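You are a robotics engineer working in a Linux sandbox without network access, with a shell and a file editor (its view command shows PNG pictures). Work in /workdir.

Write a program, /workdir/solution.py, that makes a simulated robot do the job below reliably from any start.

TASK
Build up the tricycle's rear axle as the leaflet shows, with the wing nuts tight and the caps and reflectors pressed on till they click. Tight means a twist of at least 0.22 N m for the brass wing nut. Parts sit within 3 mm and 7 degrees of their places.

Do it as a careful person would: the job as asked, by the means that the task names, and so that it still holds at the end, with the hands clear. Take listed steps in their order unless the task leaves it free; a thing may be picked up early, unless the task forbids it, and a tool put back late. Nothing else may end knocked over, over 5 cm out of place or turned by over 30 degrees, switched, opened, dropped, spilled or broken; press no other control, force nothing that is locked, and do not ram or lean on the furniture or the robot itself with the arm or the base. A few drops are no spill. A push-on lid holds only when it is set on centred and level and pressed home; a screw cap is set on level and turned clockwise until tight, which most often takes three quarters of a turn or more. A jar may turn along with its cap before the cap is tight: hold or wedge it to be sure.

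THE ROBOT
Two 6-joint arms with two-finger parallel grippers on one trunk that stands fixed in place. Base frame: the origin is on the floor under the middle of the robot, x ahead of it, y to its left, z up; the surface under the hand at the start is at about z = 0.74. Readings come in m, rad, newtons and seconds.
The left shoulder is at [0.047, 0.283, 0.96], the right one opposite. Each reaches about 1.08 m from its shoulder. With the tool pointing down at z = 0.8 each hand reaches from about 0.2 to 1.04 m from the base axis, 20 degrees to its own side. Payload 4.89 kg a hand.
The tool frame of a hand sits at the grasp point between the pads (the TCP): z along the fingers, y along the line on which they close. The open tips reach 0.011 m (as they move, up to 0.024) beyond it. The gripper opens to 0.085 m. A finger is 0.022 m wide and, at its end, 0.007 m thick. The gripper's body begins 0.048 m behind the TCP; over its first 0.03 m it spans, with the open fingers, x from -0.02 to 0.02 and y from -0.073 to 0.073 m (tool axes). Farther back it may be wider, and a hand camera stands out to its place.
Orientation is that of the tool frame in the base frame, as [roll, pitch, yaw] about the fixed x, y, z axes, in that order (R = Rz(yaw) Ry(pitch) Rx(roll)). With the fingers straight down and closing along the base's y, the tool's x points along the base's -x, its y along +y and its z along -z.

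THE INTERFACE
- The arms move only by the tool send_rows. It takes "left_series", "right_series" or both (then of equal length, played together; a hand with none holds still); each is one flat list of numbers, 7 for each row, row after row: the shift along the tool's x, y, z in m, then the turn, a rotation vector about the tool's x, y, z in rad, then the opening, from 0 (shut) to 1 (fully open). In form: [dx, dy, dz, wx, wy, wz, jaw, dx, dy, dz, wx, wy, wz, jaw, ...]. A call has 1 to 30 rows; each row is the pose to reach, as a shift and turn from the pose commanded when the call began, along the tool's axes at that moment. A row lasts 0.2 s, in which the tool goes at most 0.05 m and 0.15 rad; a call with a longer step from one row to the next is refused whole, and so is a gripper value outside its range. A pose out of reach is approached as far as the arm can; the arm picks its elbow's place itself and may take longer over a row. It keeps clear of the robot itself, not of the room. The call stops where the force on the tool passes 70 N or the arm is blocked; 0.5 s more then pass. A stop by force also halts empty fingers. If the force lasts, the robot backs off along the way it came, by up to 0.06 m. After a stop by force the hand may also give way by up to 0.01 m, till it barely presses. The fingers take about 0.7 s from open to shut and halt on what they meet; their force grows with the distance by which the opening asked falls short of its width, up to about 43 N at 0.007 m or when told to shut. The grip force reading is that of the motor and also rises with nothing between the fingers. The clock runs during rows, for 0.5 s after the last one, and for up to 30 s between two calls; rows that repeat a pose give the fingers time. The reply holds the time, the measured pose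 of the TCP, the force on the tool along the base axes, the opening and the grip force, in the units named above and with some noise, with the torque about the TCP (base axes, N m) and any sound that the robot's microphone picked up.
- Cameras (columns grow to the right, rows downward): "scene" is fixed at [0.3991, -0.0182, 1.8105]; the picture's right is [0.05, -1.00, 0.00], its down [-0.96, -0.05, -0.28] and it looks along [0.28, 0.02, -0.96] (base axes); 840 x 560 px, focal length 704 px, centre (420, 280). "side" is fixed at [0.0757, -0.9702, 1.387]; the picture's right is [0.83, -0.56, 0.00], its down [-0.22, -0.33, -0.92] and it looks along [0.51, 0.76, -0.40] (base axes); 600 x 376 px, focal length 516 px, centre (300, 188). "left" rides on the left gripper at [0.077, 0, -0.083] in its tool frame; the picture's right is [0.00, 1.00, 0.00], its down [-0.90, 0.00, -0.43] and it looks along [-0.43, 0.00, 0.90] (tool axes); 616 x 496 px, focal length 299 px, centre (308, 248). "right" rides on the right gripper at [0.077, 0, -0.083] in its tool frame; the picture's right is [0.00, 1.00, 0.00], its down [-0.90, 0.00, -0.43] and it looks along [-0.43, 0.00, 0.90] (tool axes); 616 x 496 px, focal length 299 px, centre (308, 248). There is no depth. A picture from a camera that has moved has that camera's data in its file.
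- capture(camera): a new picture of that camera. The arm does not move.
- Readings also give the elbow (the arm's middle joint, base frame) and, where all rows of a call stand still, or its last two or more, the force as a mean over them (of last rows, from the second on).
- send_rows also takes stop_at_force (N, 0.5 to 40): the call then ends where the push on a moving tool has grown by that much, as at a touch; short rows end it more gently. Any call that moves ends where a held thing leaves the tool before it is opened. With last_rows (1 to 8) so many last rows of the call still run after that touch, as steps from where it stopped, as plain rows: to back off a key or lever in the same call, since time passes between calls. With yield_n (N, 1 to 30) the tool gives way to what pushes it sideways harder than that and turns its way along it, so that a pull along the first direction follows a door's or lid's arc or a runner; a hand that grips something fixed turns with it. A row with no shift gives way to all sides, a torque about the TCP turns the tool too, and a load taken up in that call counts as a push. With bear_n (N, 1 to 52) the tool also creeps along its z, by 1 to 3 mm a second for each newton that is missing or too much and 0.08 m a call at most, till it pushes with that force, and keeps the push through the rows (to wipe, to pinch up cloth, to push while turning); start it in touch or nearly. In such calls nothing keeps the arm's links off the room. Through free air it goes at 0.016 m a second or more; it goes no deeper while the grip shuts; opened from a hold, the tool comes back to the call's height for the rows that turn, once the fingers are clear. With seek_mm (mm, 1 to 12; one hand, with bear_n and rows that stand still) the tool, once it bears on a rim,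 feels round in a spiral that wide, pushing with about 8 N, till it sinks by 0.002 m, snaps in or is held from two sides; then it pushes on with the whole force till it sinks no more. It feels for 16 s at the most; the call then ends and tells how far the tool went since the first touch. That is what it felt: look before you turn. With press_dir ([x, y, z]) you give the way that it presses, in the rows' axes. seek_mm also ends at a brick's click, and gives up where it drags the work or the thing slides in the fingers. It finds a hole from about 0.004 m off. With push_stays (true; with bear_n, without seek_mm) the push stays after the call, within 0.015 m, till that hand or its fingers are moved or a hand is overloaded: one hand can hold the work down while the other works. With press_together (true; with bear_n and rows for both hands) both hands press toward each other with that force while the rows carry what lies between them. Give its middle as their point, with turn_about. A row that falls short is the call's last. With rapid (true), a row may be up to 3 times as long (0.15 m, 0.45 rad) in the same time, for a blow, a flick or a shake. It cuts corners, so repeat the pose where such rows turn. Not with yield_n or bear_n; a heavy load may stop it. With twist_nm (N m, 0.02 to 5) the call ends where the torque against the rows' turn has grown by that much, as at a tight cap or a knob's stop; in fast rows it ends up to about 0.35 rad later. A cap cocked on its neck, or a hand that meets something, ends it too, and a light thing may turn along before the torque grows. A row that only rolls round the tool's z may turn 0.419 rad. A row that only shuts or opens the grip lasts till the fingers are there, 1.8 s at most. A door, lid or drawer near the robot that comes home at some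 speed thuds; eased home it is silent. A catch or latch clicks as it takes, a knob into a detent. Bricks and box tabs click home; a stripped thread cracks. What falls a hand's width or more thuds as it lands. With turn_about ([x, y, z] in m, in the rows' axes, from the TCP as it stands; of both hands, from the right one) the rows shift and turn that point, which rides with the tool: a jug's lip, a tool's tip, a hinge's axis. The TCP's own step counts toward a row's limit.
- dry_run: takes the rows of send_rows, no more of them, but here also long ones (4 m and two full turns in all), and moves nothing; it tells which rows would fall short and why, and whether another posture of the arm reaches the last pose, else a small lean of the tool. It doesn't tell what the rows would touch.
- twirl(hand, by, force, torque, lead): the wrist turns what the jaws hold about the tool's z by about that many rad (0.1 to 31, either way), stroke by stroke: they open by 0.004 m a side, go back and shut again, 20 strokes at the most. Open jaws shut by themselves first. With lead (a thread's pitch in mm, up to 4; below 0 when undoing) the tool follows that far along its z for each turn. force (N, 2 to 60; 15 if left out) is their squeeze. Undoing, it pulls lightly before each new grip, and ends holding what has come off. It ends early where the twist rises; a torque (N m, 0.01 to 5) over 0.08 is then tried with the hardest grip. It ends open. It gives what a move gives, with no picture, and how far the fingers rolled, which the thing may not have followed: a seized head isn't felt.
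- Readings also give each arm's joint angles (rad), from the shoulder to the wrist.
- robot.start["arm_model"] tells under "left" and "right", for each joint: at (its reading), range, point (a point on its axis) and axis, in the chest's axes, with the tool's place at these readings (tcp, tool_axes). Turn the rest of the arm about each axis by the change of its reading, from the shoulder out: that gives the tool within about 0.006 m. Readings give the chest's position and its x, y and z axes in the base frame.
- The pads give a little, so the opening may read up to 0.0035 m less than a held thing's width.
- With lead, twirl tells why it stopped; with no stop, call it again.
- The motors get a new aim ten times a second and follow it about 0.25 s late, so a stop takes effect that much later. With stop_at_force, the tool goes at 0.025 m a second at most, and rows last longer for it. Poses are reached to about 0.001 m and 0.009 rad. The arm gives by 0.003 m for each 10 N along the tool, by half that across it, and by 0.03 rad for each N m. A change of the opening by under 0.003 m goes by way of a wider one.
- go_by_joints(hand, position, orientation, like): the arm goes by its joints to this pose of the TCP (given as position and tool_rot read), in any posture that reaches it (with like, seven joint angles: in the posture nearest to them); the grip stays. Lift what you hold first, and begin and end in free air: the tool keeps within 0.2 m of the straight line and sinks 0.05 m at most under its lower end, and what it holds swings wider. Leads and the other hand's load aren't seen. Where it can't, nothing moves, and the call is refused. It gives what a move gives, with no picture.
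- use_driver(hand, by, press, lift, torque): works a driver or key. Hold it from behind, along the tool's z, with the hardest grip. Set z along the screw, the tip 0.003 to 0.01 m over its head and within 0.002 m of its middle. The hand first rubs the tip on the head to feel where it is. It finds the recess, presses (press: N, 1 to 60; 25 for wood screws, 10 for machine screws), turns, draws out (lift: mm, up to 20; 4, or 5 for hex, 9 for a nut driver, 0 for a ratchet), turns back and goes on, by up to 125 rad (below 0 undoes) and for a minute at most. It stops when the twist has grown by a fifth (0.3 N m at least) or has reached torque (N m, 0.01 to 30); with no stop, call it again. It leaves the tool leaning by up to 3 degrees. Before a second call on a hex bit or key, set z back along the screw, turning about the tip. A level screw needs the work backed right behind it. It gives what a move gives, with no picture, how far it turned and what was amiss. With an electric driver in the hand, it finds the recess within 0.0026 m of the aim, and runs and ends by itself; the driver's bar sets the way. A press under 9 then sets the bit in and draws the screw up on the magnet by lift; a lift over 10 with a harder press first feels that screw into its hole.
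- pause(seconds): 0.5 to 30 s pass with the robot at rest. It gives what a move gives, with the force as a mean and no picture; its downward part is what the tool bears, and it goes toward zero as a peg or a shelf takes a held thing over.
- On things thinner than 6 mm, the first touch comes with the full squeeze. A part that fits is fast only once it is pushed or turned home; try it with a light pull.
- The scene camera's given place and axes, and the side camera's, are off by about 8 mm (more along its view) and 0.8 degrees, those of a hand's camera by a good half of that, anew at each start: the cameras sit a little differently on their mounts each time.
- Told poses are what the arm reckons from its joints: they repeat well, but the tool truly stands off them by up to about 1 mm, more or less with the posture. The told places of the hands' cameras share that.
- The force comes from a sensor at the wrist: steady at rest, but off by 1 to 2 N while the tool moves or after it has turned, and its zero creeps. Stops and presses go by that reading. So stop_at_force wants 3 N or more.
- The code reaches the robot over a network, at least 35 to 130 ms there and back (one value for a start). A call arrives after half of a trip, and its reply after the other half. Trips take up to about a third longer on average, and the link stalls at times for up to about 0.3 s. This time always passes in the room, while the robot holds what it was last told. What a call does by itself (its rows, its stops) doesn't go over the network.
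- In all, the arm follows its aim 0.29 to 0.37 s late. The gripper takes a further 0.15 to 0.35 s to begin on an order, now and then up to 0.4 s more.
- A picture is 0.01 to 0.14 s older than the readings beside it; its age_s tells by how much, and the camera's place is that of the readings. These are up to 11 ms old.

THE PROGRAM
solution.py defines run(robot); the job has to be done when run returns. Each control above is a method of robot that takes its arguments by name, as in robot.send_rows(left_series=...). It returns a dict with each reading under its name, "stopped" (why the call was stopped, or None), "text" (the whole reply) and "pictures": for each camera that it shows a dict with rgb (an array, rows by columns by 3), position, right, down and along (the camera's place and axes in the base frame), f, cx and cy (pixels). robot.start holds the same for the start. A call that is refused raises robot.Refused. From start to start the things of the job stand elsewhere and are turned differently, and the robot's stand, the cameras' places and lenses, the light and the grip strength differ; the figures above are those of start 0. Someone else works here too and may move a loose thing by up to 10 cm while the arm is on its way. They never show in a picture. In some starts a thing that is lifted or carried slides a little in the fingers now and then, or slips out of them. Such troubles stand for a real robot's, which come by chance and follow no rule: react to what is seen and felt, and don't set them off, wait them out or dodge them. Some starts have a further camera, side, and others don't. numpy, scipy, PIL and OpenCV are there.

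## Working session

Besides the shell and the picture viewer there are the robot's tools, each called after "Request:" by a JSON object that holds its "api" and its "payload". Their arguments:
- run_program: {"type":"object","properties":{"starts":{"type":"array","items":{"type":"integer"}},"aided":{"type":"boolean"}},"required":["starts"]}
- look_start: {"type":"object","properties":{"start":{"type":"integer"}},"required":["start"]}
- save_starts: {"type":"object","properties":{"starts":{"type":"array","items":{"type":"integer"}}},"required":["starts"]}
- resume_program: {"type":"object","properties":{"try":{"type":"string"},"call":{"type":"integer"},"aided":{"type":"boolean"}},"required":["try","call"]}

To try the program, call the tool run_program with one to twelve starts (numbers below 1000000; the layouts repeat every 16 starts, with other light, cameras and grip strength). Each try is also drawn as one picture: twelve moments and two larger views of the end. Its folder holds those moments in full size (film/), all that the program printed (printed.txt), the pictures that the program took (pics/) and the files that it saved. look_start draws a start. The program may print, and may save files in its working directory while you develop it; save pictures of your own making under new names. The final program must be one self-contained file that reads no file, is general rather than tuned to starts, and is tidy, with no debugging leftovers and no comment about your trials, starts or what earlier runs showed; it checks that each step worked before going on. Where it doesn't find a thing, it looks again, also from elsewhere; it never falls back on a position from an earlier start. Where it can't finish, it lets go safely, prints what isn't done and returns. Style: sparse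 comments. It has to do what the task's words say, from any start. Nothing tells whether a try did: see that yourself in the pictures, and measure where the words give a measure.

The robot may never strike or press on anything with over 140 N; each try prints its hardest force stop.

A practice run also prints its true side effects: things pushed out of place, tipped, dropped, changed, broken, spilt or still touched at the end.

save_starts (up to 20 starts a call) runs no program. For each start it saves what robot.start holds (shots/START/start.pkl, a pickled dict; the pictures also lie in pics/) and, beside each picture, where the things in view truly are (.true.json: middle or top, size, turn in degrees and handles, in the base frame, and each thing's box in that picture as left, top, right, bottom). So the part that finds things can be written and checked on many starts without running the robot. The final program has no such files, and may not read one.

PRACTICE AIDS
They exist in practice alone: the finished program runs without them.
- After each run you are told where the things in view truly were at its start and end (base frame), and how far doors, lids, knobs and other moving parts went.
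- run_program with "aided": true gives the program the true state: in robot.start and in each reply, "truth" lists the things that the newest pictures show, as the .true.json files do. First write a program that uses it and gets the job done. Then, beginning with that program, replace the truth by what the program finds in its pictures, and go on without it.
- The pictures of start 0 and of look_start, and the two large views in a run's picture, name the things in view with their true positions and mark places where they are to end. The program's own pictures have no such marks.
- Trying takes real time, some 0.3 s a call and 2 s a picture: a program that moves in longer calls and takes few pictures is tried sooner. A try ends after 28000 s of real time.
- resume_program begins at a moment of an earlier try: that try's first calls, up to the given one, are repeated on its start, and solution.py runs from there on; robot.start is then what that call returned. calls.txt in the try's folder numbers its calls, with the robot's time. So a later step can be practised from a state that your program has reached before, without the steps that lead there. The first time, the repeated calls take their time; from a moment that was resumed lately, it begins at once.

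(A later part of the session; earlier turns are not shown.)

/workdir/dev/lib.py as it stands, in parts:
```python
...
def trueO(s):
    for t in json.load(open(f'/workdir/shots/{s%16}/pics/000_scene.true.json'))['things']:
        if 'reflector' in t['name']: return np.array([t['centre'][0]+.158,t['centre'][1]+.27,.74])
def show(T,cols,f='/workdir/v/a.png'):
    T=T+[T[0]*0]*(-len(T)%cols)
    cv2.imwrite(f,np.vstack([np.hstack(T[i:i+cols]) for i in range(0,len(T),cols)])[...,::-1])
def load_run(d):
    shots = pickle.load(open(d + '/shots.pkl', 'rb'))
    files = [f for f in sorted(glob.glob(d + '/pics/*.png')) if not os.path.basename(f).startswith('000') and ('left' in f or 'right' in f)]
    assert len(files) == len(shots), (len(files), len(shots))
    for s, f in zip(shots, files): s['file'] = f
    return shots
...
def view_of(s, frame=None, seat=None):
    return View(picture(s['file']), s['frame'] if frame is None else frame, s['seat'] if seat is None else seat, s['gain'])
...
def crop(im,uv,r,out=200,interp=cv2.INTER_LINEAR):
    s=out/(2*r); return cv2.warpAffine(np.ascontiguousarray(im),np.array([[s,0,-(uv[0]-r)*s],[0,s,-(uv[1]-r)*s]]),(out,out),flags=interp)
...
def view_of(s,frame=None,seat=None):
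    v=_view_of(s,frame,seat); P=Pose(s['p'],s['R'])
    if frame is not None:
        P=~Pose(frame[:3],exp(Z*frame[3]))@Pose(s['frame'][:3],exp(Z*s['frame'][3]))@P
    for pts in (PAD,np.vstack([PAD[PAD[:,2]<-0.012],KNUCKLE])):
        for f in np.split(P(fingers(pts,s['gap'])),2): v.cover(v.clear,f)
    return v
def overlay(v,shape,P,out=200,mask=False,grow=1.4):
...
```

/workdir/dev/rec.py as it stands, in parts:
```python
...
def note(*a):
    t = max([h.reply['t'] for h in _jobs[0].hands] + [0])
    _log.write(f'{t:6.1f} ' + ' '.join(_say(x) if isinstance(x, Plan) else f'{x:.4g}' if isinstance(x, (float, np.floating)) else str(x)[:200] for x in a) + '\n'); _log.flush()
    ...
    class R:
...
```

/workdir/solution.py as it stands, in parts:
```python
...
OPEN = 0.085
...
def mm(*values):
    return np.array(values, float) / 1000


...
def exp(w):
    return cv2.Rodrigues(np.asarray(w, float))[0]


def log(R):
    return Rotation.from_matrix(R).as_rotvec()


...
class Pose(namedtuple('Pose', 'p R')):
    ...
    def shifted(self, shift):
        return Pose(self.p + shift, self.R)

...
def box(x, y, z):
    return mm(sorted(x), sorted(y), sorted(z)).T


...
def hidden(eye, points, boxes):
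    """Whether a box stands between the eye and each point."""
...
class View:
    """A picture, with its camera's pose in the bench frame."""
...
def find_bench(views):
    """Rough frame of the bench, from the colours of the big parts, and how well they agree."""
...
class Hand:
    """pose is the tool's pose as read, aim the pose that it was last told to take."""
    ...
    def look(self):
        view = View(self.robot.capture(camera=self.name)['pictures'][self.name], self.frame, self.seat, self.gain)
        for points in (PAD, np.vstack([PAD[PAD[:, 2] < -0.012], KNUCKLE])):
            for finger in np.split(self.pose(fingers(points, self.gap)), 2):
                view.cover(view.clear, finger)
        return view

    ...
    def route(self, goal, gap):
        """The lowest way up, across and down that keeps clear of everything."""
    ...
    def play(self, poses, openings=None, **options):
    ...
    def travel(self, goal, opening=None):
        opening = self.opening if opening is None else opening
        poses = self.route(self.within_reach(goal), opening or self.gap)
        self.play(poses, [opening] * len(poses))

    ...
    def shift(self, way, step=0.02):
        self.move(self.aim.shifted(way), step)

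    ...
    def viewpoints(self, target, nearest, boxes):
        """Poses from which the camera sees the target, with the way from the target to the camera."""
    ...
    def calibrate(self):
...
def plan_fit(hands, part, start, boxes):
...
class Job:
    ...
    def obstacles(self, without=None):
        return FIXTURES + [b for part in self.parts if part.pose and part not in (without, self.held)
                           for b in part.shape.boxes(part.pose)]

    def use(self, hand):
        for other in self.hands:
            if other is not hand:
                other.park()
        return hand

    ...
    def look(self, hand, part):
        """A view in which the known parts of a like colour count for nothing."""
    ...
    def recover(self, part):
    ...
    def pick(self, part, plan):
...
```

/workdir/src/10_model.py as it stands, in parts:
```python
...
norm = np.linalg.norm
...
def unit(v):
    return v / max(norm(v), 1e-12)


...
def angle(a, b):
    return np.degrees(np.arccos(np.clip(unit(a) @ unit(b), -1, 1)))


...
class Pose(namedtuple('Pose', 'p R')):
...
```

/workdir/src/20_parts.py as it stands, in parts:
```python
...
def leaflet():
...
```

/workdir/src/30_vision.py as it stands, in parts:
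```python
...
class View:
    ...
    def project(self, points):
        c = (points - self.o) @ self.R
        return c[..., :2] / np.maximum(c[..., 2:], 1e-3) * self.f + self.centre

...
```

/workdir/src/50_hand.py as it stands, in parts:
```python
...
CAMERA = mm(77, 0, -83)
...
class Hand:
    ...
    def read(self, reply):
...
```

View /workdir/v/a.png

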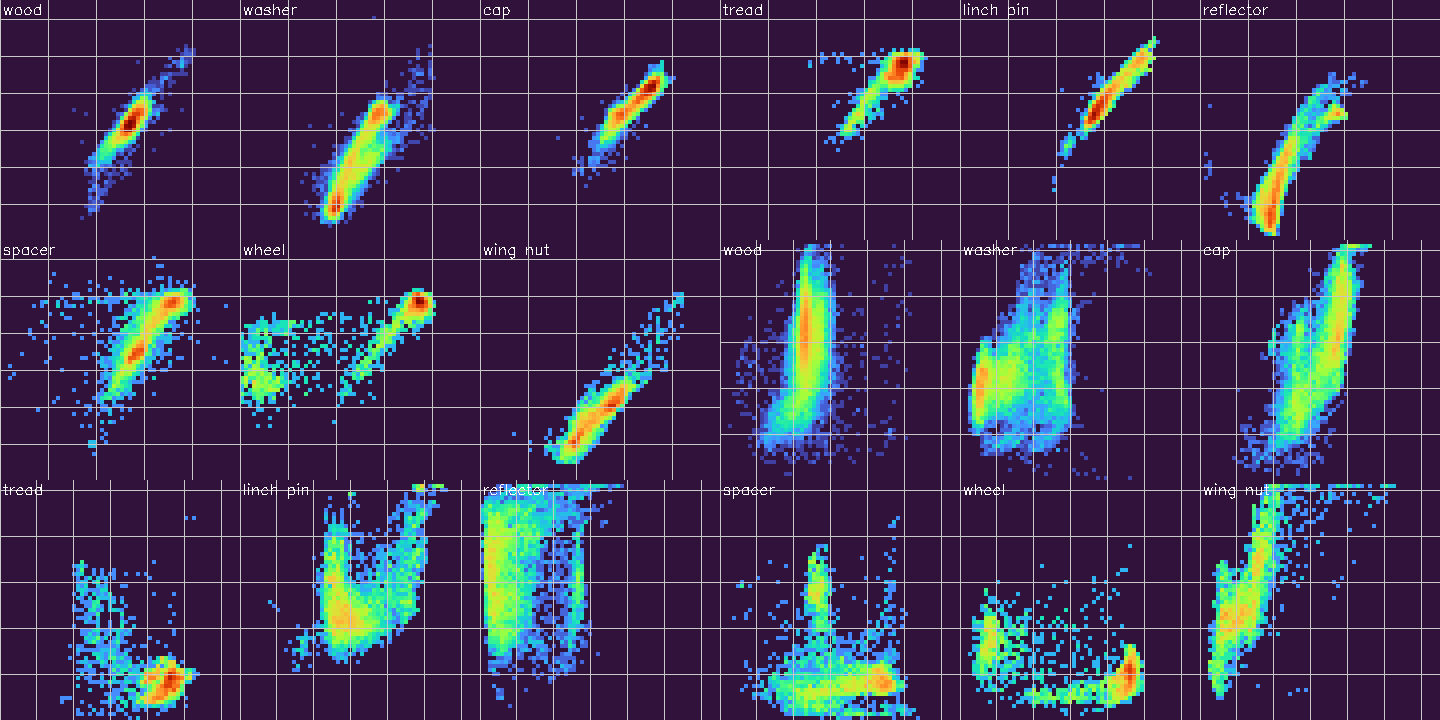

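```bash
cd /workdir && cat >> dev/lib.py <<'E'
def near_views(S,i,n,where='store',P=leaflet(),sep=18,cone=30):
    C=[]; tgt=getattr(P[i],where)
    for s in S:
        q=s['poses'][i]
        if q is None or norm(q[0]-tgt.p)>.001 or (s['part']==i and s['who'][2]=='fit' and where=='store'): continue
        H=Pose(s['p'],s['R']); c=(~H)(tgt.p)-CAMERA
        if angle(c,np.array([-.2,0,1]))<cone: C.append((norm(c),s['n'],s,unit(H(CAMERA)-tgt.p)))
    used=[];out=[]
    for d,_,s,w in sorted(C):
        if len(used)<n and all(angle(w,u)>sep for u in used): used.append(w); out.append(s)
    return out
E
cat > dev/g2.py <<'E'
exec(open('/workdir/dev/lib.py').read())
T=[];P=leaflet(); S=load_run('runs/015_start58')
for i in (8,11,16,4):
    V=[view_of(s) for s in near_views(S,i,5)]
    for k,v in enumerate(V):
        sh=P[i].shape
        T.append(overlay(v,sh,P[i].store,280,grow=1.15) if k<2 else crop(v.raw.astype(np.uint8),v.project(P[i].store.p),1.15*sh.radius*v.f/norm(P[i].store.p-v.o),280,cv2.INTER_CUBIC))
show(T,5)
E
python3 dev/g2.py
```

```text
(no output)
```

View /workdir/v/a.png

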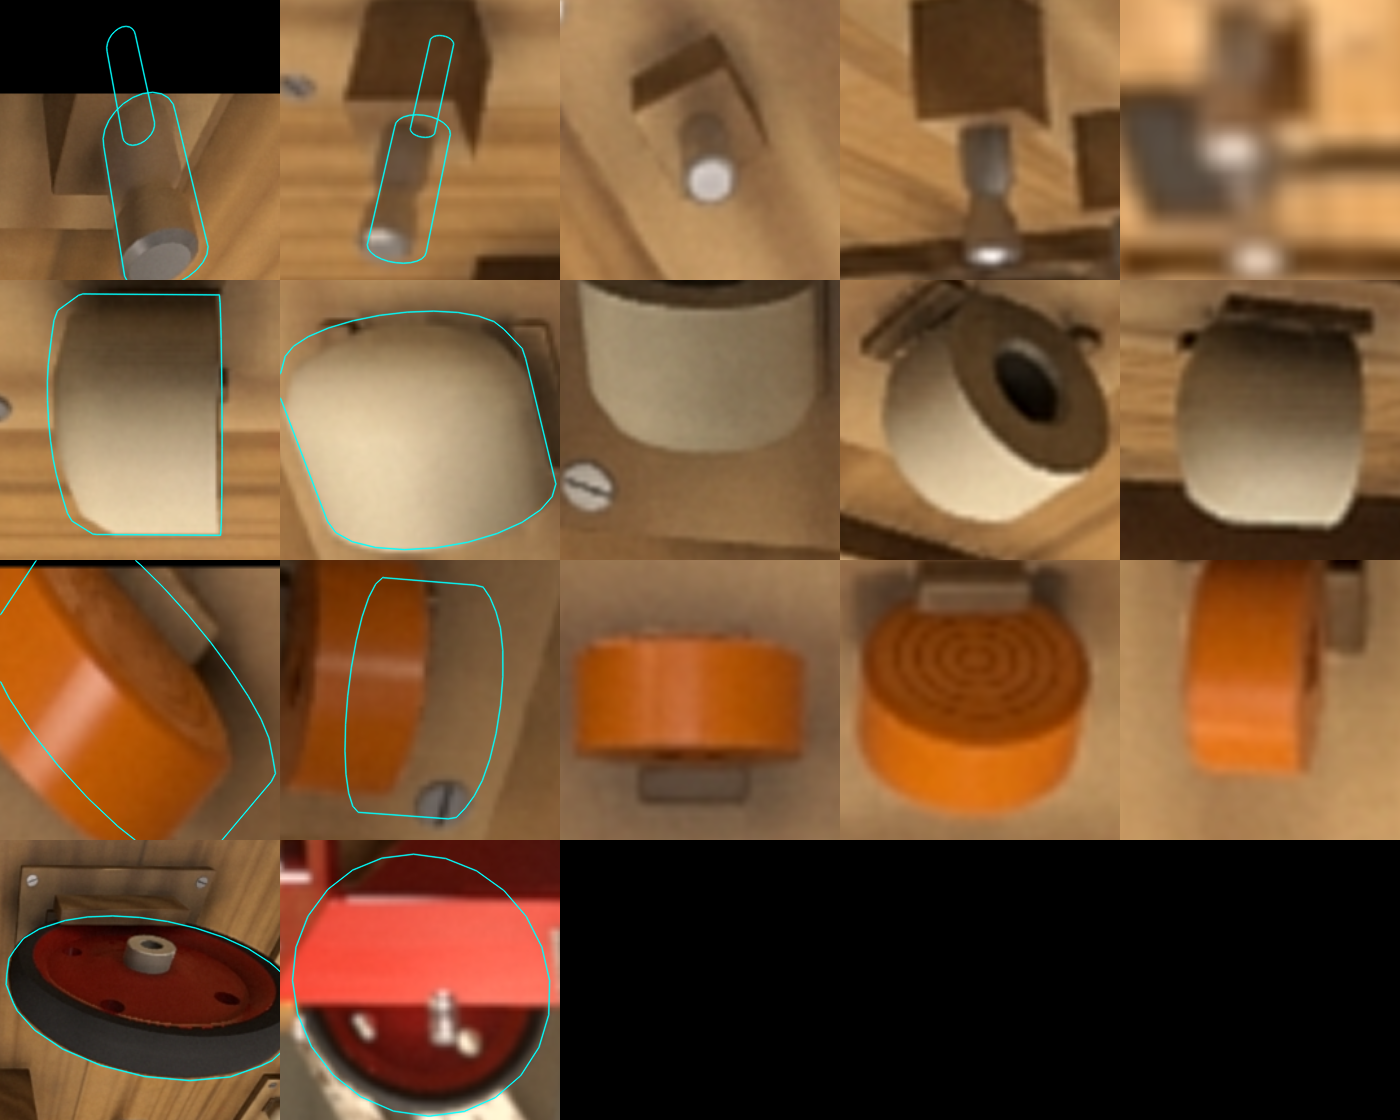

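```bash
cd /workdir && cat > dev/e10.py <<'E'

KEY={'spacer':'spacer','washer':'washer','wheel':'wheel','linch pin':'pin','cap':'cap','tread':'tread','wing nut':'nut','reflector':'reflector'}
def run(robot):
    job = Job(robot); self = job
    frame, _ = find_bench([View(robot.start['pictures'][name]) for name in ('scene', 'left', 'right')])
    rng = np.random.default_rng(int(robot.start['pictures']['scene']['rgb'].sum()))
    extra = []
    ob = job.obstacles
    job.obstacles = lambda without=None: ob(without) + extra
    job.hands = [Hand(job.robot, n, s, frame, job.obstacles) for n, s in (('left', 1), ('right', -1))]
    job.hands[0].calibrate(); job.use(job.hands[1]).calibrate()
    B = job.hands[1].to_bench
    chosen = [rng.choice(c) for c in ([0, 1], [2, 3, 6, 7], [8, 9], [10, 11], [15, 16], [12], [4, 5])]
    for i in chosen:
        part = job.parts[i]
        try:
            plan = job.pick(part, plan_fit(job.hands, part, part.pose, job.obstacles(part)))
        except Retry as e:
            note('fail', e); job.recover(part); continue
        hand = plan.hand
        poses = hand.route((plan.end @ plan.grip).shifted(part.home.z * (part.run + 0.014)), hand.gap)
        slow = rng.random() < .5
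        if slow:
            fine = []
            for a, b in zip([hand.aim] + poses, poses):
                fine += [Pose((a.p + b.p) / 2, a.R @ exp(log(a.R.T @ b.R) / 2)), b]
            poses = fine
        k = rng.integers(0, max(1, int(len(poses) * .6)))
        note('drop', part.name, slow, k, poses[k].p * 1e3)
        hand.load = job.held = part.pose = None
        hand.play(poses, [0] * k + [plan.width + .012] * (len(poses) - k))
        note('heard', hand.heard); hand.heard = ''
        hand.shift(.05 * Z)
    extra.append(box((-224, 290), (-600, 430), (0, 160)))
    found = {}
    for x, y in ((-110, -200), (-90, -400), (140, -300), (-160, 0), (20, -170), (100, -500), (-110, 200), (20, 170), (120, 300), (-110, 350)):
        area = mm(x, y, 10)
        hand = job.use(job.hands[int(area[1] < 0.05)])
        options = hand.viewpoints(area, 0.3, job.obstacles())
        hand.travel(min(options, key=lambda o: o[2] + 12 * norm(log(hand.pose.R.T @ o[0].R)))[0], OPEN)
        part = None
        hand.look()
        for t in job.truth:
            c = B(np.array(t['centre']))
            for i in chosen:
                q = job.parts[i]
                if KEY[q.shape.name] in t['name'] and q.pose is None and not any(o.pose and o.shape is q.shape and norm(o.pose.p - c) < .004 for o in job.parts):
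                    found[i] = c, t
    extra.clear()
    for i, (c, t) in found.items():
        r = job.parts[i].shape.radius
        extra.append(np.array([c - r, np.r_[c[:2] + r, t['foot_top_z'][1] - .74]]))
    for i in chosen:
        part = job.parts[i]
        if i not in found:
            note('LOST', part.name); continue
        c, t = found[i]
        note('LIES', part.name, c * 1e3, t['tilt'])
        boxes, ways = job.obstacles(), []
        choices = [(hand, hand.viewpoints(c, 0.15 + 1.3 * part.shape.radius, boxes)) for hand in job.hands]
        hand, options = max(choices, key=lambda choice: len(choice[1]) + 100 * choice[0].side * c[1])
        options = [(p, w, cost + 100 * hidden(p(CAMERA), c[None], ob()).mean()) for p, w, cost in options]
        job.use(hand)
        for _ in range(min(4, len(options))):
            pose, way, _ = min(options, key=lambda o: o[2] + 12 * norm(log(hand.pose.R.T @ o[0].R)) + 150 * sum(np.exp(-angle(o[1], w) / 20) for w in ways))
            ways.append(way)
            try:
                hand.travel(pose, OPEN); hand.look()
            except Retry as e:
                note('fail', e)
E
cat src/*.py dev/rec.py dev/e10.py > solution.py
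```

```text
(no output)
```

Request:
{"api": "run_program", "payload": {"starts": [64,65,66,67,68,69,71,74,75,78], "aided": true}}

```text
start 64: the program crashed; ended at 282 s after 141 calls; force stops 0; side effects: none; picture: runs/016_start64/film.png
truly, at the start (base frame, m): axle spacer middle [0.643, 0.08, 0.757], turned 0.0 degrees; axle washer middle [0.643, 0.13, 0.763], turned 0.0 degrees; axle washer middle [0.643, 0.17, 0.763], turned 0.0 degrees; repainted wheel middle [0.85, 0.39, 0.82], turned 0.0 degrees; linch pin middle [0.7, -0.235, 0.772], turned -90.0 degrees; axle spacer middle [0.643, 0.0, 0.757], turned 0.0 degrees; axle washer middle [0.643, -0.05, 0.763], turned 0.0 degrees; axle washer middle [0.643, -0.09, 0.763], turned 0.0 degrees; repainted wheel middle [0.85, -0.31, 0.82], turned 0.0 degrees; linch pin middle [0.7, -0.335, 0.772], turned -90.0 degrees; rubber tread middle [0.66, 0.365, 0.764], turned -90.0 degrees; axle cap middle [0.643, 0.219, 0.762], turned 0.0 degrees; tail reflector middle [0.642, -0.23, 0.761], turned -90.0 degrees; brass wing nut middle [0.821, -0.148, 0.751], turned 147.0 degrees; axle cap middle [0.643, -0.14, 0.762], turned 0.0 degrees; tail reflector middle [0.642, -0.34, 0.761], turned -90.0 degrees
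truly, at the end (base frame, m): axle spacer middle [0.703, 0.079, 0.749], turned -10.0 degrees; axle washer middle [0.632, 0.131, 0.763], turned 166.0 degrees; axle washer middle [0.636, 0.169, 0.763], turned 180.0 degrees; repainted wheel middle [0.85, 0.39, 0.82], turned 0.0 degrees; linch pin middle [0.7, -0.235, 0.772], turned -90.0 degrees; axle spacer middle [0.643, 0.0, 0.757], turned 0.0 degrees; axle washer middle [0.706, -0.108, 0.741], turned 125.0 degrees; axle washer middle [0.643, -0.09, 0.763], turned 0.0 degrees; repainted wheel middle [0.814, -0.175, 0.762], turned -82.0 degrees; linch pin middle [0.735, -0.227, 0.744], turned 165.0 degrees; rubber tread middle [0.288, -0.008, 0.031], turned 0.0 degrees; axle cap middle [0.643, 0.219, 0.762], turned 0.0 degrees; tail reflector middle [0.642, -0.23, 0.761], turned -90.0 degrees; brass wing nut middle [0.819, -0.134, 0.754], turned 156.0 degrees; axle cap middle [0.687, -0.18, 0.749], turned 27.0 degrees; tail reflector middle [0.677, -0.269, 0.754], turned 59.0 degrees
Traceback (most recent call last):
  File "solution.py", line 1320, in run
    hand.travel(pose, OPEN); hand.look()
    ~~~~~~~~~~~^^^^^^^^^^^^
  File "solution.py", line 764, in travel
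    self.play(poses, [opening] * len(poses))
    ~~~~~~~~~^^^^^^^^^^^^^^^^^^^^^^^^^^^^^^^
  File "solution.py", line 1248, in _traced_play
    return _play(self, *a, **k)
  File "solution.py", line 735, in play
    self.read(self.robot.send_rows(**{f'{self.name}_series': np.ravel(series).tolist()}, **options))
              ~~~~~~~~~~~~~~~~~~~~^^^^^^^^^^^^^^^^^^^^^^^^^^^^^^^^^^^^^^^^^^^^^^^^^^^^^^^^^^^^^^^^^
Refused: row 1 steps farther than a row can; nothing moved

start 65: the program crashed; ended at 285 s after 136 calls; force stops 0; side effects: reflector on the floor; picture: runs/016_start65/film.png
truly, at the start (base frame, m): axle spacer middle [0.643, 0.03, 0.757], turned 0.0 degrees; axle washer middle [0.643, 0.08, 0.763], turned 0.0 degrees; axle washer middle [0.643, 0.12, 0.763], turned 0.0 degrees; repainted wheel middle [0.85, 0.34, 0.82], turned 0.0 degrees; linch pin middle [0.7, -0.285, 0.772], turned -90.0 degrees; axle spacer middle [0.643, -0.05, 0.757], turned 0.0 degrees; axle washer middle [0.643, -0.1, 0.763], turned 0.0 degrees; axle washer middle [0.643, -0.14, 0.763], turned 0.0 degrees; repainted wheel middle [0.85, -0.36, 0.82], turned 0.0 degrees; linch pin middle [0.7, -0.385, 0.772], turned -90.0 degrees; rubber tread middle [0.66, 0.315, 0.764], turned -90.0 degrees; axle cap middle [0.643, 0.17, 0.762], turned 0.0 degrees; tail reflector middle [0.642, -0.28, 0.761], turned -90.0 degrees; brass wing nut middle [0.819, -0.165, 0.751], turned -175.0 degrees; axle cap middle [0.643, -0.19, 0.762], turned 0.0 degrees; tail reflector middle [0.642, -0.39, 0.761], turned -90.0 degrees
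truly, at the end (base frame, m): axle spacer middle [0.643, 0.03, 0.757], turned 0.0 degrees; axle washer middle [0.643, 0.08, 0.763], turned 0.0 degrees; axle washer middle [0.637, 0.12, 0.763], turned -180.0 degrees; repainted wheel middle [0.85, 0.34, 0.82], turned 0.0 degrees; linch pin middle [0.7, -0.285, 0.772], turned -90.0 degrees; axle spacer middle [0.758, -0.12, 0.749], turned 1.0 degrees; axle washer middle [0.643, -0.1, 0.763], turned 0.0 degrees; axle washer middle [0.643, -0.14, 0.763], turned 0.0 degrees; repainted wheel middle [0.845, -0.442, 0.77], turned 82.0 degrees; linch pin middle [0.7, -0.385, 0.772], turned -95.0 degrees; rubber tread middle [0.663, 0.315, 0.764], turned -89.0 degrees; axle cap middle [0.714, 0.199, 0.749], turned 13.0 degrees; tail reflector middle [0.642, -0.28, 0.761], turned -90.0 degrees; brass wing nut middle [0.819, -0.165, 0.751], turned -175.0 degrees; axle cap middle [0.643, -0.19, 0.762], turned 0.0 degrees; tail reflector middle [-0.429, -0.344, 0.005], turned -158.0 degrees
Traceback (most recent call last):
  File "solution.py", line 1320, in run
    hand.travel(pose, OPEN); hand.look()
    ~~~~~~~~~~~^^^^^^^^^^^^
  File "solution.py", line 764, in travel
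    self.play(poses, [opening] * len(poses))
    ~~~~~~~~~^^^^^^^^^^^^^^^^^^^^^^^^^^^^^^^
  File "solution.py", line 1248, in _traced_play
    return _play(self, *a, **k)
  File "solution.py", line 735, in play
    self.read(self.robot.send_rows(**{f'{self.name}_series': np.ravel(series).tolist()}, **options))
              ~~~~~~~~~~~~~~~~~~~~^^^^^^^^^^^^^^^^^^^^^^^^^^^^^^^^^^^^^^^^^^^^^^^^^^^^^^^^^^^^^^^^^
Refused: row 17 steps farther than a row can; nothing moved

start 66: the program ran to its end; ended at 354 s after 162 calls; force stops 0; side effects: reflector on the floor; picture: runs/016_start66/film.png
truly, at the start (base frame, m): axle spacer middle [0.643, 0.08, 0.757], turned 0.0 degrees; axle washer middle [0.643, 0.13, 0.763], turned 0.0 degrees; axle washer middle [0.643, 0.17, 0.763], turned 0.0 degrees; repainted wheel middle [0.85, 0.39, 0.82], turned 0.0 degrees; linch pin middle [0.7, -0.235, 0.772], turned -90.0 degrees; axle spacer middle [0.643, 0.0, 0.757], turned 0.0 degrees; axle washer middle [0.643, -0.05, 0.763], turned 0.0 degrees; axle washer middle [0.643, -0.09, 0.763], turned 0.0 degrees; repainted wheel middle [0.85, -0.31, 0.82], turned 0.0 degrees; linch pin middle [0.7, -0.335, 0.772], turned -90.0 degrees; rubber tread middle [0.66, 0.365, 0.764], turned -90.0 degrees; axle cap middle [0.643, 0.219, 0.762], turned 0.0 degrees; tail reflector middle [0.642, -0.23, 0.761], turned -90.0 degrees; brass wing nut middle [0.978, -0.221, 0.751], turned 31.0 degrees; axle cap middle [0.643, -0.14, 0.762], turned 0.0 degrees; tail reflector middle [0.642, -0.34, 0.761], turned -90.0 degrees
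truly, at the end (base frame, m): axle spacer middle [0.643, 0.08, 0.757], turned 0.0 degrees; axle washer middle [0.643, 0.13, 0.763], turned 0.0 degrees; axle washer middle [0.643, 0.168, 0.763], turned -24.0 degrees; repainted wheel middle [0.85, 0.39, 0.82], turned 0.0 degrees; linch pin middle [0.7, -0.235, 0.772], turned -90.0 degrees; axle spacer middle [0.756, -0.083, 0.749], turned 0.0 degrees; axle washer middle [0.643, -0.05, 0.763], turned 0.0 degrees; axle washer middle [0.643, -0.09, 0.763], turned 0.0 degrees; repainted wheel middle [0.774, -0.252, 0.811], turned 0.0 degrees; linch pin middle [0.712, -0.303, 0.753], turned -15.0 degrees; rubber tread middle [0.708, 0.209, 0.748], turned -93.0 degrees; axle cap middle [0.68, 0.117, 0.753], turned 57.0 degrees; tail reflector middle [0.642, -0.23, 0.761], turned -90.0 degrees; brass wing nut middle [0.978, -0.221, 0.751], turned 31.0 degrees; axle cap middle [0.643, -0.14, 0.762], turned 0.0 degrees; tail reflector middle [0.396, -0.047, 0.005], turned -52.0 degrees

start 67: the program ran to its end; ended at 330 s after 152 calls; force stops 0; side effects: axle cap on the floor; axle spacer on the floor; picture: runs/016_start67/film.png
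truly, at the start (base frame, m): axle spacer middle [0.743, 0.18, 0.757], turned 0.0 degrees; axle washer middle [0.743, 0.23, 0.763], turned 0.0 degrees; axle washer middle [0.743, 0.27, 0.763], turned 0.0 degrees; repainted wheel middle [0.95, 0.49, 0.82], turned 0.0 degrees; linch pin middle [0.8, -0.135, 0.772], turned -90.0 degrees; axle spacer middle [0.743, 0.1, 0.757], turned 0.0 degrees; axle washer middle [0.743, 0.05, 0.763], turned 0.0 degrees; axle washer middle [0.743, 0.01, 0.763], turned 0.0 degrees; repainted wheel middle [0.95, -0.21, 0.82], turned 0.0 degrees; linch pin middle [0.8, -0.235, 0.772], turned -90.0 degrees; rubber tread middle [0.76, 0.465, 0.764], turned -90.0 degrees; axle cap middle [0.743, 0.319, 0.762], turned 0.0 degrees; tail reflector middle [0.742, -0.13, 0.761], turned -90.0 degrees; brass wing nut middle [0.819, -0.005, 0.751], turned -106.0 degrees; axle cap middle [0.743, -0.04, 0.762], turned 0.0 degrees; tail reflector middle [0.742, -0.24, 0.761], turned -90.0 degrees
truly, at the end (base frame, m): axle spacer middle [0.743, 0.18, 0.757], turned 0.0 degrees; axle washer middle [0.743, 0.23, 0.763], turned 0.0 degrees; axle washer middle [0.968, 0.317, 0.754], turned 4.0 degrees; repainted wheel middle [0.95, 0.49, 0.82], turned 0.0 degrees; linch pin middle [0.8, -0.135, 0.772], turned -89.0 degrees; axle spacer middle [0.754, 0.941, 0.009], turned -103.0 degrees; axle washer middle [0.743, 0.05, 0.763], turned 0.0 degrees; axle washer middle [0.743, 0.01, 0.763], turned 0.0 degrees; repainted wheel middle [0.933, -0.296, 0.769], turned 70.0 degrees; linch pin middle [0.8, -0.235, 0.772], turned -84.0 degrees; rubber tread middle [0.762, 0.464, 0.764], turned -91.0 degrees; axle cap middle [-1.784, 0.528, 0.013], turned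 -3.0 degrees; tail reflector middle [0.777, -0.167, 0.754], turned 58.0 degrees; brass wing nut middle [0.819, -0.005, 0.751], turned -106.0 degrees; axle cap middle [0.743, -0.04, 0.762], turned 0.0 degrees; tail reflector middle [0.742, -0.24, 0.761], turned -90.0 degrees

start 68: the program crashed; ended at 52 s after 27 calls; force stops 0; side effects: axle spacer is still touched; picture: runs/016_start68/film.png
truly, at the start (base frame, m): axle spacer middle [0.693, 0.18, 0.757], turned 0.0 degrees; axle washer middle [0.693, 0.23, 0.763], turned 0.0 degrees; axle washer middle [0.693, 0.27, 0.763], turned 0.0 degrees; repainted wheel middle [0.9, 0.49, 0.82], turned 0.0 degrees; linch pin middle [0.75, -0.135, 0.772], turned -90.0 degrees; axle spacer middle [0.693, 0.1, 0.757], turned 0.0 degrees; axle washer middle [0.693, 0.05, 0.763], turned 0.0 degrees; axle washer middle [0.693, 0.01, 0.763], turned 0.0 degrees; repainted wheel middle [0.9, -0.21, 0.82], turned 0.0 degrees; linch pin middle [0.75, -0.235, 0.772], turned -90.0 degrees; rubber tread middle [0.71, 0.465, 0.764], turned -90.0 degrees; axle cap middle [0.693, 0.319, 0.762], turned 0.0 degrees; tail reflector middle [0.692, -0.13, 0.761], turned -90.0 degrees; brass wing nut middle [0.636, -0.164, 0.747], turned 103.0 degrees; axle cap middle [0.693, -0.04, 0.762], turned 0.0 degrees; tail reflector middle [0.692, -0.24, 0.761], turned -90.0 degrees
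truly, at the end (base frame, m): axle spacer middle [0.693, 0.18, 0.757], turned 0.0 degrees; axle washer middle [0.693, 0.23, 0.763], turned 0.0 degrees; axle washer middle [0.693, 0.27, 0.763], turned 0.0 degrees; repainted wheel middle [0.9, 0.49, 0.82], turned 0.0 degrees; linch pin middle [0.75, -0.135, 0.772], turned -90.0 degrees; axle spacer middle [0.694, 0.1, 0.787], turned 0.0 degrees; axle washer middle [0.693, 0.05, 0.763], turned 0.0 degrees; axle washer middle [0.693, 0.01, 0.763], turned 0.0 degrees; repainted wheel middle [0.9, -0.21, 0.82], turned 0.0 degrees; linch pin middle [0.75, -0.235, 0.772], turned -90.0 degrees; rubber tread middle [0.71, 0.465, 0.764], turned -90.0 degrees; axle cap middle [0.693, 0.319, 0.762], turned 0.0 degrees; tail reflector middle [0.692, -0.13, 0.761], turned -90.0 degrees; brass wing nut middle [0.636, -0.164, 0.747], turned 103.0 degrees; axle cap middle [0.693, -0.04, 0.762], turned 0.0 degrees; tail reflector middle [0.692, -0.24, 0.761], turned -90.0 degrees
Traceback (most recent call last):
  File "solution.py", line 1273, in run
    poses = hand.route((plan.end @ plan.grip).shifted(part.home.z * (part.run + 0.014)), hand.gap)
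  File "solution.py", line 725, in route
    raise Retry(f'the {self.name} hand has no clear way')
<run_path>.Retry: the left hand has no clear way

start 69: the program ran to its end; ended at 340 s after 162 calls; force stops 0; side effects: none; picture: runs/016_start69/film.png
truly, at the start (base frame, m): axle spacer middle [0.643, 0.13, 0.757], turned 0.0 degrees; axle washer middle [0.643, 0.18, 0.763], turned 0.0 degrees; axle washer middle [0.643, 0.22, 0.763], turned 0.0 degrees; repainted wheel middle [0.85, 0.44, 0.82], turned 0.0 degrees; linch pin middle [0.7, -0.185, 0.772], turned -90.0 degrees; axle spacer middle [0.643, 0.05, 0.757], turned 0.0 degrees; axle washer middle [0.643, 0.0, 0.763], turned 0.0 degrees; axle washer middle [0.643, -0.04, 0.763], turned 0.0 degrees; repainted wheel middle [0.85, -0.26, 0.82], turned 0.0 degrees; linch pin middle [0.7, -0.285, 0.772], turned -90.0 degrees; rubber tread middle [0.66, 0.415, 0.764], turned -90.0 degrees; axle cap middle [0.643, 0.269, 0.762], turned 0.0 degrees; tail reflector middle [0.642, -0.18, 0.761], turned -90.0 degrees; brass wing nut middle [0.854, -0.119, 0.751], turned -112.0 degrees; axle cap middle [0.643, -0.09, 0.762], turned 0.0 degrees; tail reflector middle [0.642, -0.29, 0.761], turned -90.0 degrees
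truly, at the end (base frame, m): axle spacer middle [0.835, 0.384, 0.749], turned -5.0 degrees; axle washer middle [0.643, 0.18, 0.763], turned 0.0 degrees; axle washer middle [0.643, 0.22, 0.763], turned 0.0 degrees; repainted wheel middle [0.85, 0.44, 0.82], turned 0.0 degrees; linch pin middle [0.699, -0.185, 0.772], turned -89.0 degrees; axle spacer middle [0.643, 0.05, 0.757], turned 0.0 degrees; axle washer middle [0.643, 0.0, 0.763], turned 0.0 degrees; axle washer middle [0.76, -0.056, 0.741], turned 170.0 degrees; repainted wheel middle [0.791, -0.261, 0.774], turned 107.0 degrees; linch pin middle [0.7, -0.285, 0.772], turned -90.0 degrees; rubber tread middle [0.653, 0.41, 0.764], turned -82.0 degrees; axle cap middle [0.722, 0.25, 0.749], turned -57.0 degrees; tail reflector middle [0.675, -0.164, 0.754], turned -37.0 degrees; brass wing nut middle [0.854, -0.119, 0.751], turned -112.0 degrees; axle cap middle [0.643, -0.09, 0.762], turned 0.0 degrees; tail reflector middle [0.642, -0.29, 0.761], turned -90.0 degrees

start 71: the program ran to its end; ended at 325 s after 151 calls; force stops 0; side effects: reflector on the floor; picture: runs/016_start71/film.png
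truly, at the start (base frame, m): axle spacer middle [0.643, 0.08, 0.757], turned 0.0 degrees; axle washer middle [0.643, 0.13, 0.763], turned 0.0 degrees; axle washer middle [0.643, 0.17, 0.763], turned 0.0 degrees; repainted wheel middle [0.85, 0.39, 0.82], turned 0.0 degrees; linch pin middle [0.7, -0.235, 0.772], turned -90.0 degrees; axle spacer middle [0.643, 0.0, 0.757], turned 0.0 degrees; axle washer middle [0.643, -0.05, 0.763], turned 0.0 degrees; axle washer middle [0.643, -0.09, 0.763], turned 0.0 degrees; repainted wheel middle [0.85, -0.31, 0.82], turned 0.0 degrees; linch pin middle [0.7, -0.335, 0.772], turned -90.0 degrees; rubber tread middle [0.66, 0.365, 0.764], turned -90.0 degrees; axle cap middle [0.643, 0.219, 0.762], turned 0.0 degrees; tail reflector middle [0.642, -0.23, 0.761], turned -90.0 degrees; brass wing nut middle [0.622, -0.394, 0.751], turned 46.0 degrees; axle cap middle [0.643, -0.14, 0.762], turned 0.0 degrees; tail reflector middle [0.642, -0.34, 0.761], turned -90.0 degrees
truly, at the end (base frame, m): axle spacer middle [0.643, 0.08, 0.757], turned 0.0 degrees; axle washer middle [0.643, 0.13, 0.763], turned 0.0 degrees; axle washer middle [0.643, 0.17, 0.763], turned 0.0 degrees; repainted wheel middle [0.85, 0.39, 0.82], turned 0.0 degrees; linch pin middle [0.7, -0.235, 0.772], turned -90.0 degrees; axle spacer middle [0.643, -0.001, 0.758], turned -1.0 degrees; axle washer middle [0.643, -0.07, 0.75], turned 75.0 degrees; axle washer middle [0.643, -0.09, 0.763], turned 0.0 degrees; repainted wheel middle [0.788, -0.294, 0.776], turned 67.0 degrees; linch pin middle [0.713, -0.299, 0.753], turned -4.0 degrees; rubber tread middle [0.762, 0.221, 0.743], turned -114.0 degrees; axle cap middle [0.69, 0.182, 0.749], turned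 -28.0 degrees; tail reflector middle [0.642, -0.23, 0.761], turned -90.0 degrees; brass wing nut middle [0.622, -0.394, 0.751], turned 46.0 degrees; axle cap middle [0.643, -0.14, 0.762], turned 0.0 degrees; tail reflector middle [-1.685, -1.516, 0.013], turned 27.0 degrees

start 74: the program ran to its end; ended at 304 s after 157 calls; force stops 0; side effects: none; picture: runs/016_start74/film.png
truly, at the start (base frame, m): axle spacer middle [0.643, 0.08, 0.757], turned 0.0 degrees; axle washer middle [0.643, 0.13, 0.763], turned 0.0 degrees; axle washer middle [0.643, 0.17, 0.763], turned 0.0 degrees; repainted wheel middle [0.85, 0.39, 0.82], turned 0.0 degrees; linch pin middle [0.7, -0.235, 0.772], turned -90.0 degrees; axle spacer middle [0.643, 0.0, 0.757], turned 0.0 degrees; axle washer middle [0.643, -0.05, 0.763], turned 0.0 degrees; axle washer middle [0.643, -0.09, 0.763], turned 0.0 degrees; repainted wheel middle [0.85, -0.31, 0.82], turned 0.0 degrees; linch pin middle [0.7, -0.335, 0.772], turned -90.0 degrees; rubber tread middle [0.66, 0.365, 0.764], turned -90.0 degrees; axle cap middle [0.643, 0.219, 0.762], turned 0.0 degrees; tail reflector middle [0.642, -0.23, 0.761], turned -90.0 degrees; brass wing nut middle [0.954, -0.24, 0.751], turned -1.0 degrees; axle cap middle [0.643, -0.14, 0.762], turned 0.0 degrees; tail reflector middle [0.642, -0.34, 0.761], turned -90.0 degrees
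truly, at the end (base frame, m): axle spacer middle [0.643, 0.08, 0.757], turned 0.0 degrees; axle washer middle [0.792, 0.177, 0.754], turned 4.0 degrees; axle washer middle [0.643, 0.17, 0.763], turned 0.0 degrees; repainted wheel middle [0.847, 0.39, 0.82], turned 0.0 degrees; linch pin middle [0.7, -0.235, 0.772], turned -84.0 degrees; axle spacer middle [0.664, -0.015, 0.758], turned -179.0 degrees; axle washer middle [0.643, -0.05, 0.763], turned 0.0 degrees; axle washer middle [0.643, -0.09, 0.763], turned 0.0 degrees; repainted wheel middle [0.85, -0.31, 0.82], turned 0.0 degrees; linch pin middle [0.7, -0.335, 0.772], turned -90.0 degrees; rubber tread middle [0.713, 0.224, 0.748], turned -99.0 degrees; axle cap middle [0.643, 0.219, 0.762], turned 0.0 degrees; tail reflector middle [0.642, -0.23, 0.761], turned -90.0 degrees; brass wing nut middle [0.954, -0.24, 0.751], turned -1.0 degrees; axle cap middle [0.645, -0.118, 0.758], turned -75.0 degrees; tail reflector middle [0.684, -0.017, 0.753], turned -95.0 degrees

start 75: the program ran to its end; ended at 342 s after 159 calls; force stops 0; side effects: none; picture: runs/016_start75/film.png
truly, at the start (base frame, m): axle spacer middle [0.643, 0.13, 0.757], turned 0.0 degrees; axle washer middle [0.643, 0.18, 0.763], turned 0.0 degrees; axle washer middle [0.643, 0.22, 0.763], turned 0.0 degrees; repainted wheel middle [0.85, 0.44, 0.82], turned 0.0 degrees; linch pin middle [0.7, -0.185, 0.772], turned -90.0 degrees; axle spacer middle [0.643, 0.05, 0.757], turned 0.0 degrees; axle washer middle [0.643, 0.0, 0.763], turned 0.0 degrees; axle washer middle [0.643, -0.04, 0.763], turned 0.0 degrees; repainted wheel middle [0.85, -0.26, 0.82], turned 0.0 degrees; linch pin middle [0.7, -0.285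, 0.772], turned -90.0 degrees; rubber tread middle [0.66, 0.415, 0.764], turned -90.0 degrees; axle cap middle [0.643, 0.269, 0.762], turned 0.0 degrees; tail reflector middle [0.642, -0.18, 0.761], turned -90.0 degrees; brass wing nut middle [0.818, -0.335, 0.751], turned -60.0 degrees; axle cap middle [0.643, -0.09, 0.762], turned 0.0 degrees; tail reflector middle [0.642, -0.29, 0.761], turned -90.0 degrees
truly, at the end (base frame, m): axle spacer middle [0.643, 0.13, 0.757], turned 0.0 degrees; axle washer middle [0.737, 0.196, 0.741], turned -60.0 degrees; axle washer middle [0.643, 0.22, 0.763], turned 0.0 degrees; repainted wheel middle [0.85, 0.44, 0.82], turned 0.0 degrees; linch pin middle [0.7, -0.185, 0.772], turned -90.0 degrees; axle spacer middle [0.704, 0.015, 0.749], turned 180.0 degrees; axle washer middle [0.643, 0.0, 0.763], turned 0.0 degrees; axle washer middle [0.643, -0.04, 0.763], turned 0.0 degrees; repainted wheel middle [0.848, -0.26, 0.82], turned 0.0 degrees; linch pin middle [0.7, -0.285, 0.772], turned -99.0 degrees; rubber tread middle [0.743, 0.252, 0.745], turned -126.0 degrees; axle cap middle [0.643, 0.269, 0.762], turned 0.0 degrees; tail reflector middle [0.642, -0.18, 0.761], turned -90.0 degrees; brass wing nut middle [0.818, -0.335, 0.751], turned -60.0 degrees; axle cap middle [0.712, -0.062, 0.749], turned -118.0 degrees; tail reflector middle [0.661, -0.276, 0.762], turned -57.0 degrees

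start 78: the program crashed; ended at 266 s after 132 calls; force stops 0; side effects: reflector on the floor; picture: runs/016_start78/film.png
truly, at the start (base frame, m): axle spacer middle [0.693, 0.13, 0.757], turned 0.0 degrees; axle washer middle [0.693, 0.18, 0.763], turned 0.0 degrees; axle washer middle [0.693, 0.22, 0.763], turned 0.0 degrees; repainted wheel middle [0.9, 0.44, 0.82], turned 0.0 degrees; linch pin middle [0.75, -0.185, 0.772], turned -90.0 degrees; axle spacer middle [0.693, 0.05, 0.757], turned 0.0 degrees; axle washer middle [0.693, 0.0, 0.763], turned 0.0 degrees; axle washer middle [0.693, -0.04, 0.763], turned 0.0 degrees; repainted wheel middle [0.9, -0.26, 0.82], turned 0.0 degrees; linch pin middle [0.75, -0.285, 0.772], turned -90.0 degrees; rubber tread middle [0.71, 0.415, 0.764], turned -90.0 degrees; axle cap middle [0.693, 0.269, 0.762], turned 0.0 degrees; tail reflector middle [0.692, -0.18, 0.761], turned -90.0 degrees; brass wing nut middle [0.787, -0.108, 0.751], turned -7.0 degrees; axle cap middle [0.693, -0.09, 0.762], turned 0.0 degrees; tail reflector middle [0.692, -0.29, 0.761], turned -90.0 degrees
truly, at the end (base frame, m): axle spacer middle [0.756, 0.17, 0.749], turned 0.0 degrees; axle washer middle [0.693, 0.18, 0.763], turned 0.0 degrees; axle washer middle [0.693, 0.219, 0.763], turned 0.0 degrees; repainted wheel middle [0.9, 0.44, 0.82], turned 0.0 degrees; linch pin middle [0.81, 0.085, 0.862], turned -14.0 degrees; axle spacer middle [0.693, 0.05, 0.757], turned 0.0 degrees; axle washer middle [0.693, 0.0, 0.763], turned 0.0 degrees; axle washer middle [0.693, -0.04, 0.763], turned 0.0 degrees; repainted wheel middle [0.851, -0.13, 0.803], turned -68.0 degrees; linch pin middle [0.75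, -0.285, 0.772], turned -90.0 degrees; rubber tread middle [0.738, 0.309, 0.758], turned -105.0 degrees; axle cap middle [0.693, 0.27, 0.762], turned -13.0 degrees; tail reflector middle [0.692, -0.18, 0.761], turned -90.0 degrees; brass wing nut middle [0.787, -0.108, 0.751], turned -7.0 degrees; axle cap middle [0.764, 0.027, 0.753], turned -78.0 degrees; tail reflector middle [-0.281, -0.784, 0.013], turned 169.0 degrees
Traceback (most recent call last):
  File "solution.py", line 1320, in run
    hand.travel(pose, OPEN); hand.look()
    ~~~~~~~~~~~^^^^^^^^^^^^
  File "solution.py", line 764, in travel
    self.play(poses, [opening] * len(poses))
    ~~~~~~~~~^^^^^^^^^^^^^^^^^^^^^^^^^^^^^^^
  File "solution.py", line 1248, in _traced_play
    return _play(self, *a, **k)
  File "solution.py", line 735, in play
    self.read(self.robot.send_rows(**{f'{self.name}_series': np.ravel(series).tolist()}, **options))
              ~~~~~~~~~~~~~~~~~~~~^^^^^^^^^^^^^^^^^^^^^^^^^^^^^^^^^^^^^^^^^^^^^^^^^^^^^^^^^^^^^^^^^
Refused: row 1 steps farther than a row can; nothing moved
```

```bash
cd /workdir; for n in spacer washer pin cap reflector tread wheel; do echo -n "$n: "; for d in runs/016_*; do a=$(grep "drop.*$n" $d/log.txt | sed -E 's/.*(True|False) ([0-9]+).*/\1\2/;s/True/s/;s/False/f/'); b=$(grep -E "(LIES|LOST).*$n" $d/log.txt | sed -E 's/.*\[/[/;s/.*LOST.*/LOST/;s/\.[0-9]?//g;s/ +/ /g'); echo -n "${d: -2}:$a$b | "; done; echo; done
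```

```text
spacer: 64:s5[-98 40 8] 90 | 65:f5[ -43 -110 8 ] 90 | 66:f5[ -44 -122 8] 90 | 67:f5[-146 800 -731] 90 | 68: | 69:s8[ 36 294 7] 90 | 71:s3[-157 -39 17] 90 | 74:s8[-135 -53 17] 90 | 75:s10[-95 -74 8] 90 | 78:f4[-94 79 7] 90 | 
washer: 64:f3[ -95 -147 0] 180 | 65:s0[-164 130 22 ] 90 | 66:s1[-157 90 22] 90 | 67:f5[ 68 176 13] 90 | 68: | 69:f4[ -39 -145 -0] 0 | 71:f1[-157 -108 9] 180 | 74:f4[ -7 138 13] 90 | 75:s10[-62 106 0] 0 | 78:s3[-157 128 21] 90 | 
pin: 64:f5[ -65 -265 3] 90 | 65:f1[-101 -375 31] 0 | 66:f4[ -88 -342 12] 90 | 67:f1[ -99 -375 31] 0 | 68: | 69:s1[-100 -274 30] 0 | 71:f4[ -86 -336 12] 90 | 74:s5[ -99 -273 31] 0 | 75:s3[-100 -374 31] 0 | 78:f9[-40 -5 120] 90 | 
cap: 64:f0[-113 -219 8] 0 | 65:f4[-87 209 8 ] 180 | 66:f0[-120 77 12] 90 | 67:s0[-2683 385 -727] 90 | 68: | 69:s9[-77 160 7] 0 | 71:f3[-111 144 8] 0 | 74:s3[-154 -156 17] 0 | 75:s8[ -87 -151 8] 0 | 78:s7[-86 -63 11] 90 | 
reflector: 64:f4[-123 -308 13] 0 | 65:s6[-1230 -334 -736 ] 180 | 66:f8[-404 -86 -735] 180 | 67:s3[-122 -307 13] 0 | 68: | 69:f0[-124 -253 12] 0 | 71:s0[-2480 -1562 -727] 90 | 74:s14[-115 -55 12] 90 | 75:f3[-139 -364 21] 90 | 78:s0[-1131 -874 -728] 90 | 
tread: 64:s16[-513 -47 -709] 21 | 65:f1 | 66:s13[-92 169 7] 3 | 67:f1[-137 323 23] 0 | 68: | 69:s3[-145 320 22] 0 | 71:s13[-39 183 2] 180 | 74:f6[-87 185 7] 11 | 75:f6[-56 162 4] 2 | 78:f5 | 
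wheel: 64:f3 | 65:s4 | 66:f3[ -26 -291 70] 90 | 67:s1[ 33 -436 28] 165 | 68: | 69:s7[ -8 -350 32] 161 | 71:f4[ -11 -331 35] 167 | 74:f0[ 46 351 79] 90 | 75:f1[ 47 -349 79] 90 | 78:f3 | 
```

```bash
cd /workdir && cat >> dev/lib.py <<'E'
KEY={'spacer':'spacer','washer':'washer','wheel':'wheel','linch pin':'pin','cap':'cap','tread':'tread','wing nut':'nut','reflector':'reflector'}
def cases(name=''):
    """(run, part index, close-up shots, true centre, true tilt, all shots)"""
    P=leaflet(); out=[]
    for d in sorted(glob.glob('/workdir/runs/016_*')):
        k=int(d[-2:]); S=load_run(d); O=trueO(k)
        for i in sorted({s['part'] for s in S if s['who'][0]=='run' and s['part'] is not None}):
            if name not in P[i].shape.name: continue
            C=[s for s in S if s['who'][0]=='run' and s['part']==i]
            c=[(np.array(t['centre'])-O,t['tilt']) for s in C for t in s['truth'] if KEY[P[i].shape.name] in t['name']]
            c=[x for x in c if x[0][2]>-.01 and not any(j!=i and q.shape is P[i].shape and norm(q.store.p-x[0])<.013 for j,q in enumerate(P))]
            if c: out.append((k,i,C,*c[0],S))
    return out
E
cat > dev/g2.py <<'E'
exec(open('/workdir/dev/lib.py').read())
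T=[];P=leaflet()
for name in sys.argv[1:]:
  for k,i,C,c,tilt,S in cases(name):
    if norm(c-P[i].store.p)<.004: continue
    for s in (C+C)[:4]:
        v=view_of(s); im=crop(v.raw.astype(np.uint8),v.project(c),1.35*P[i].shape.radius*v.f/norm(c-v.o),175,cv2.INTER_CUBIC); cv2.putText(im,f"{k} {tilt}",(2,12),0,.4,(255,255,0)); T.append(im)
show(T,8)
E
python3 dev/g2.py pin reflector washer
```

```text
(no output)
```

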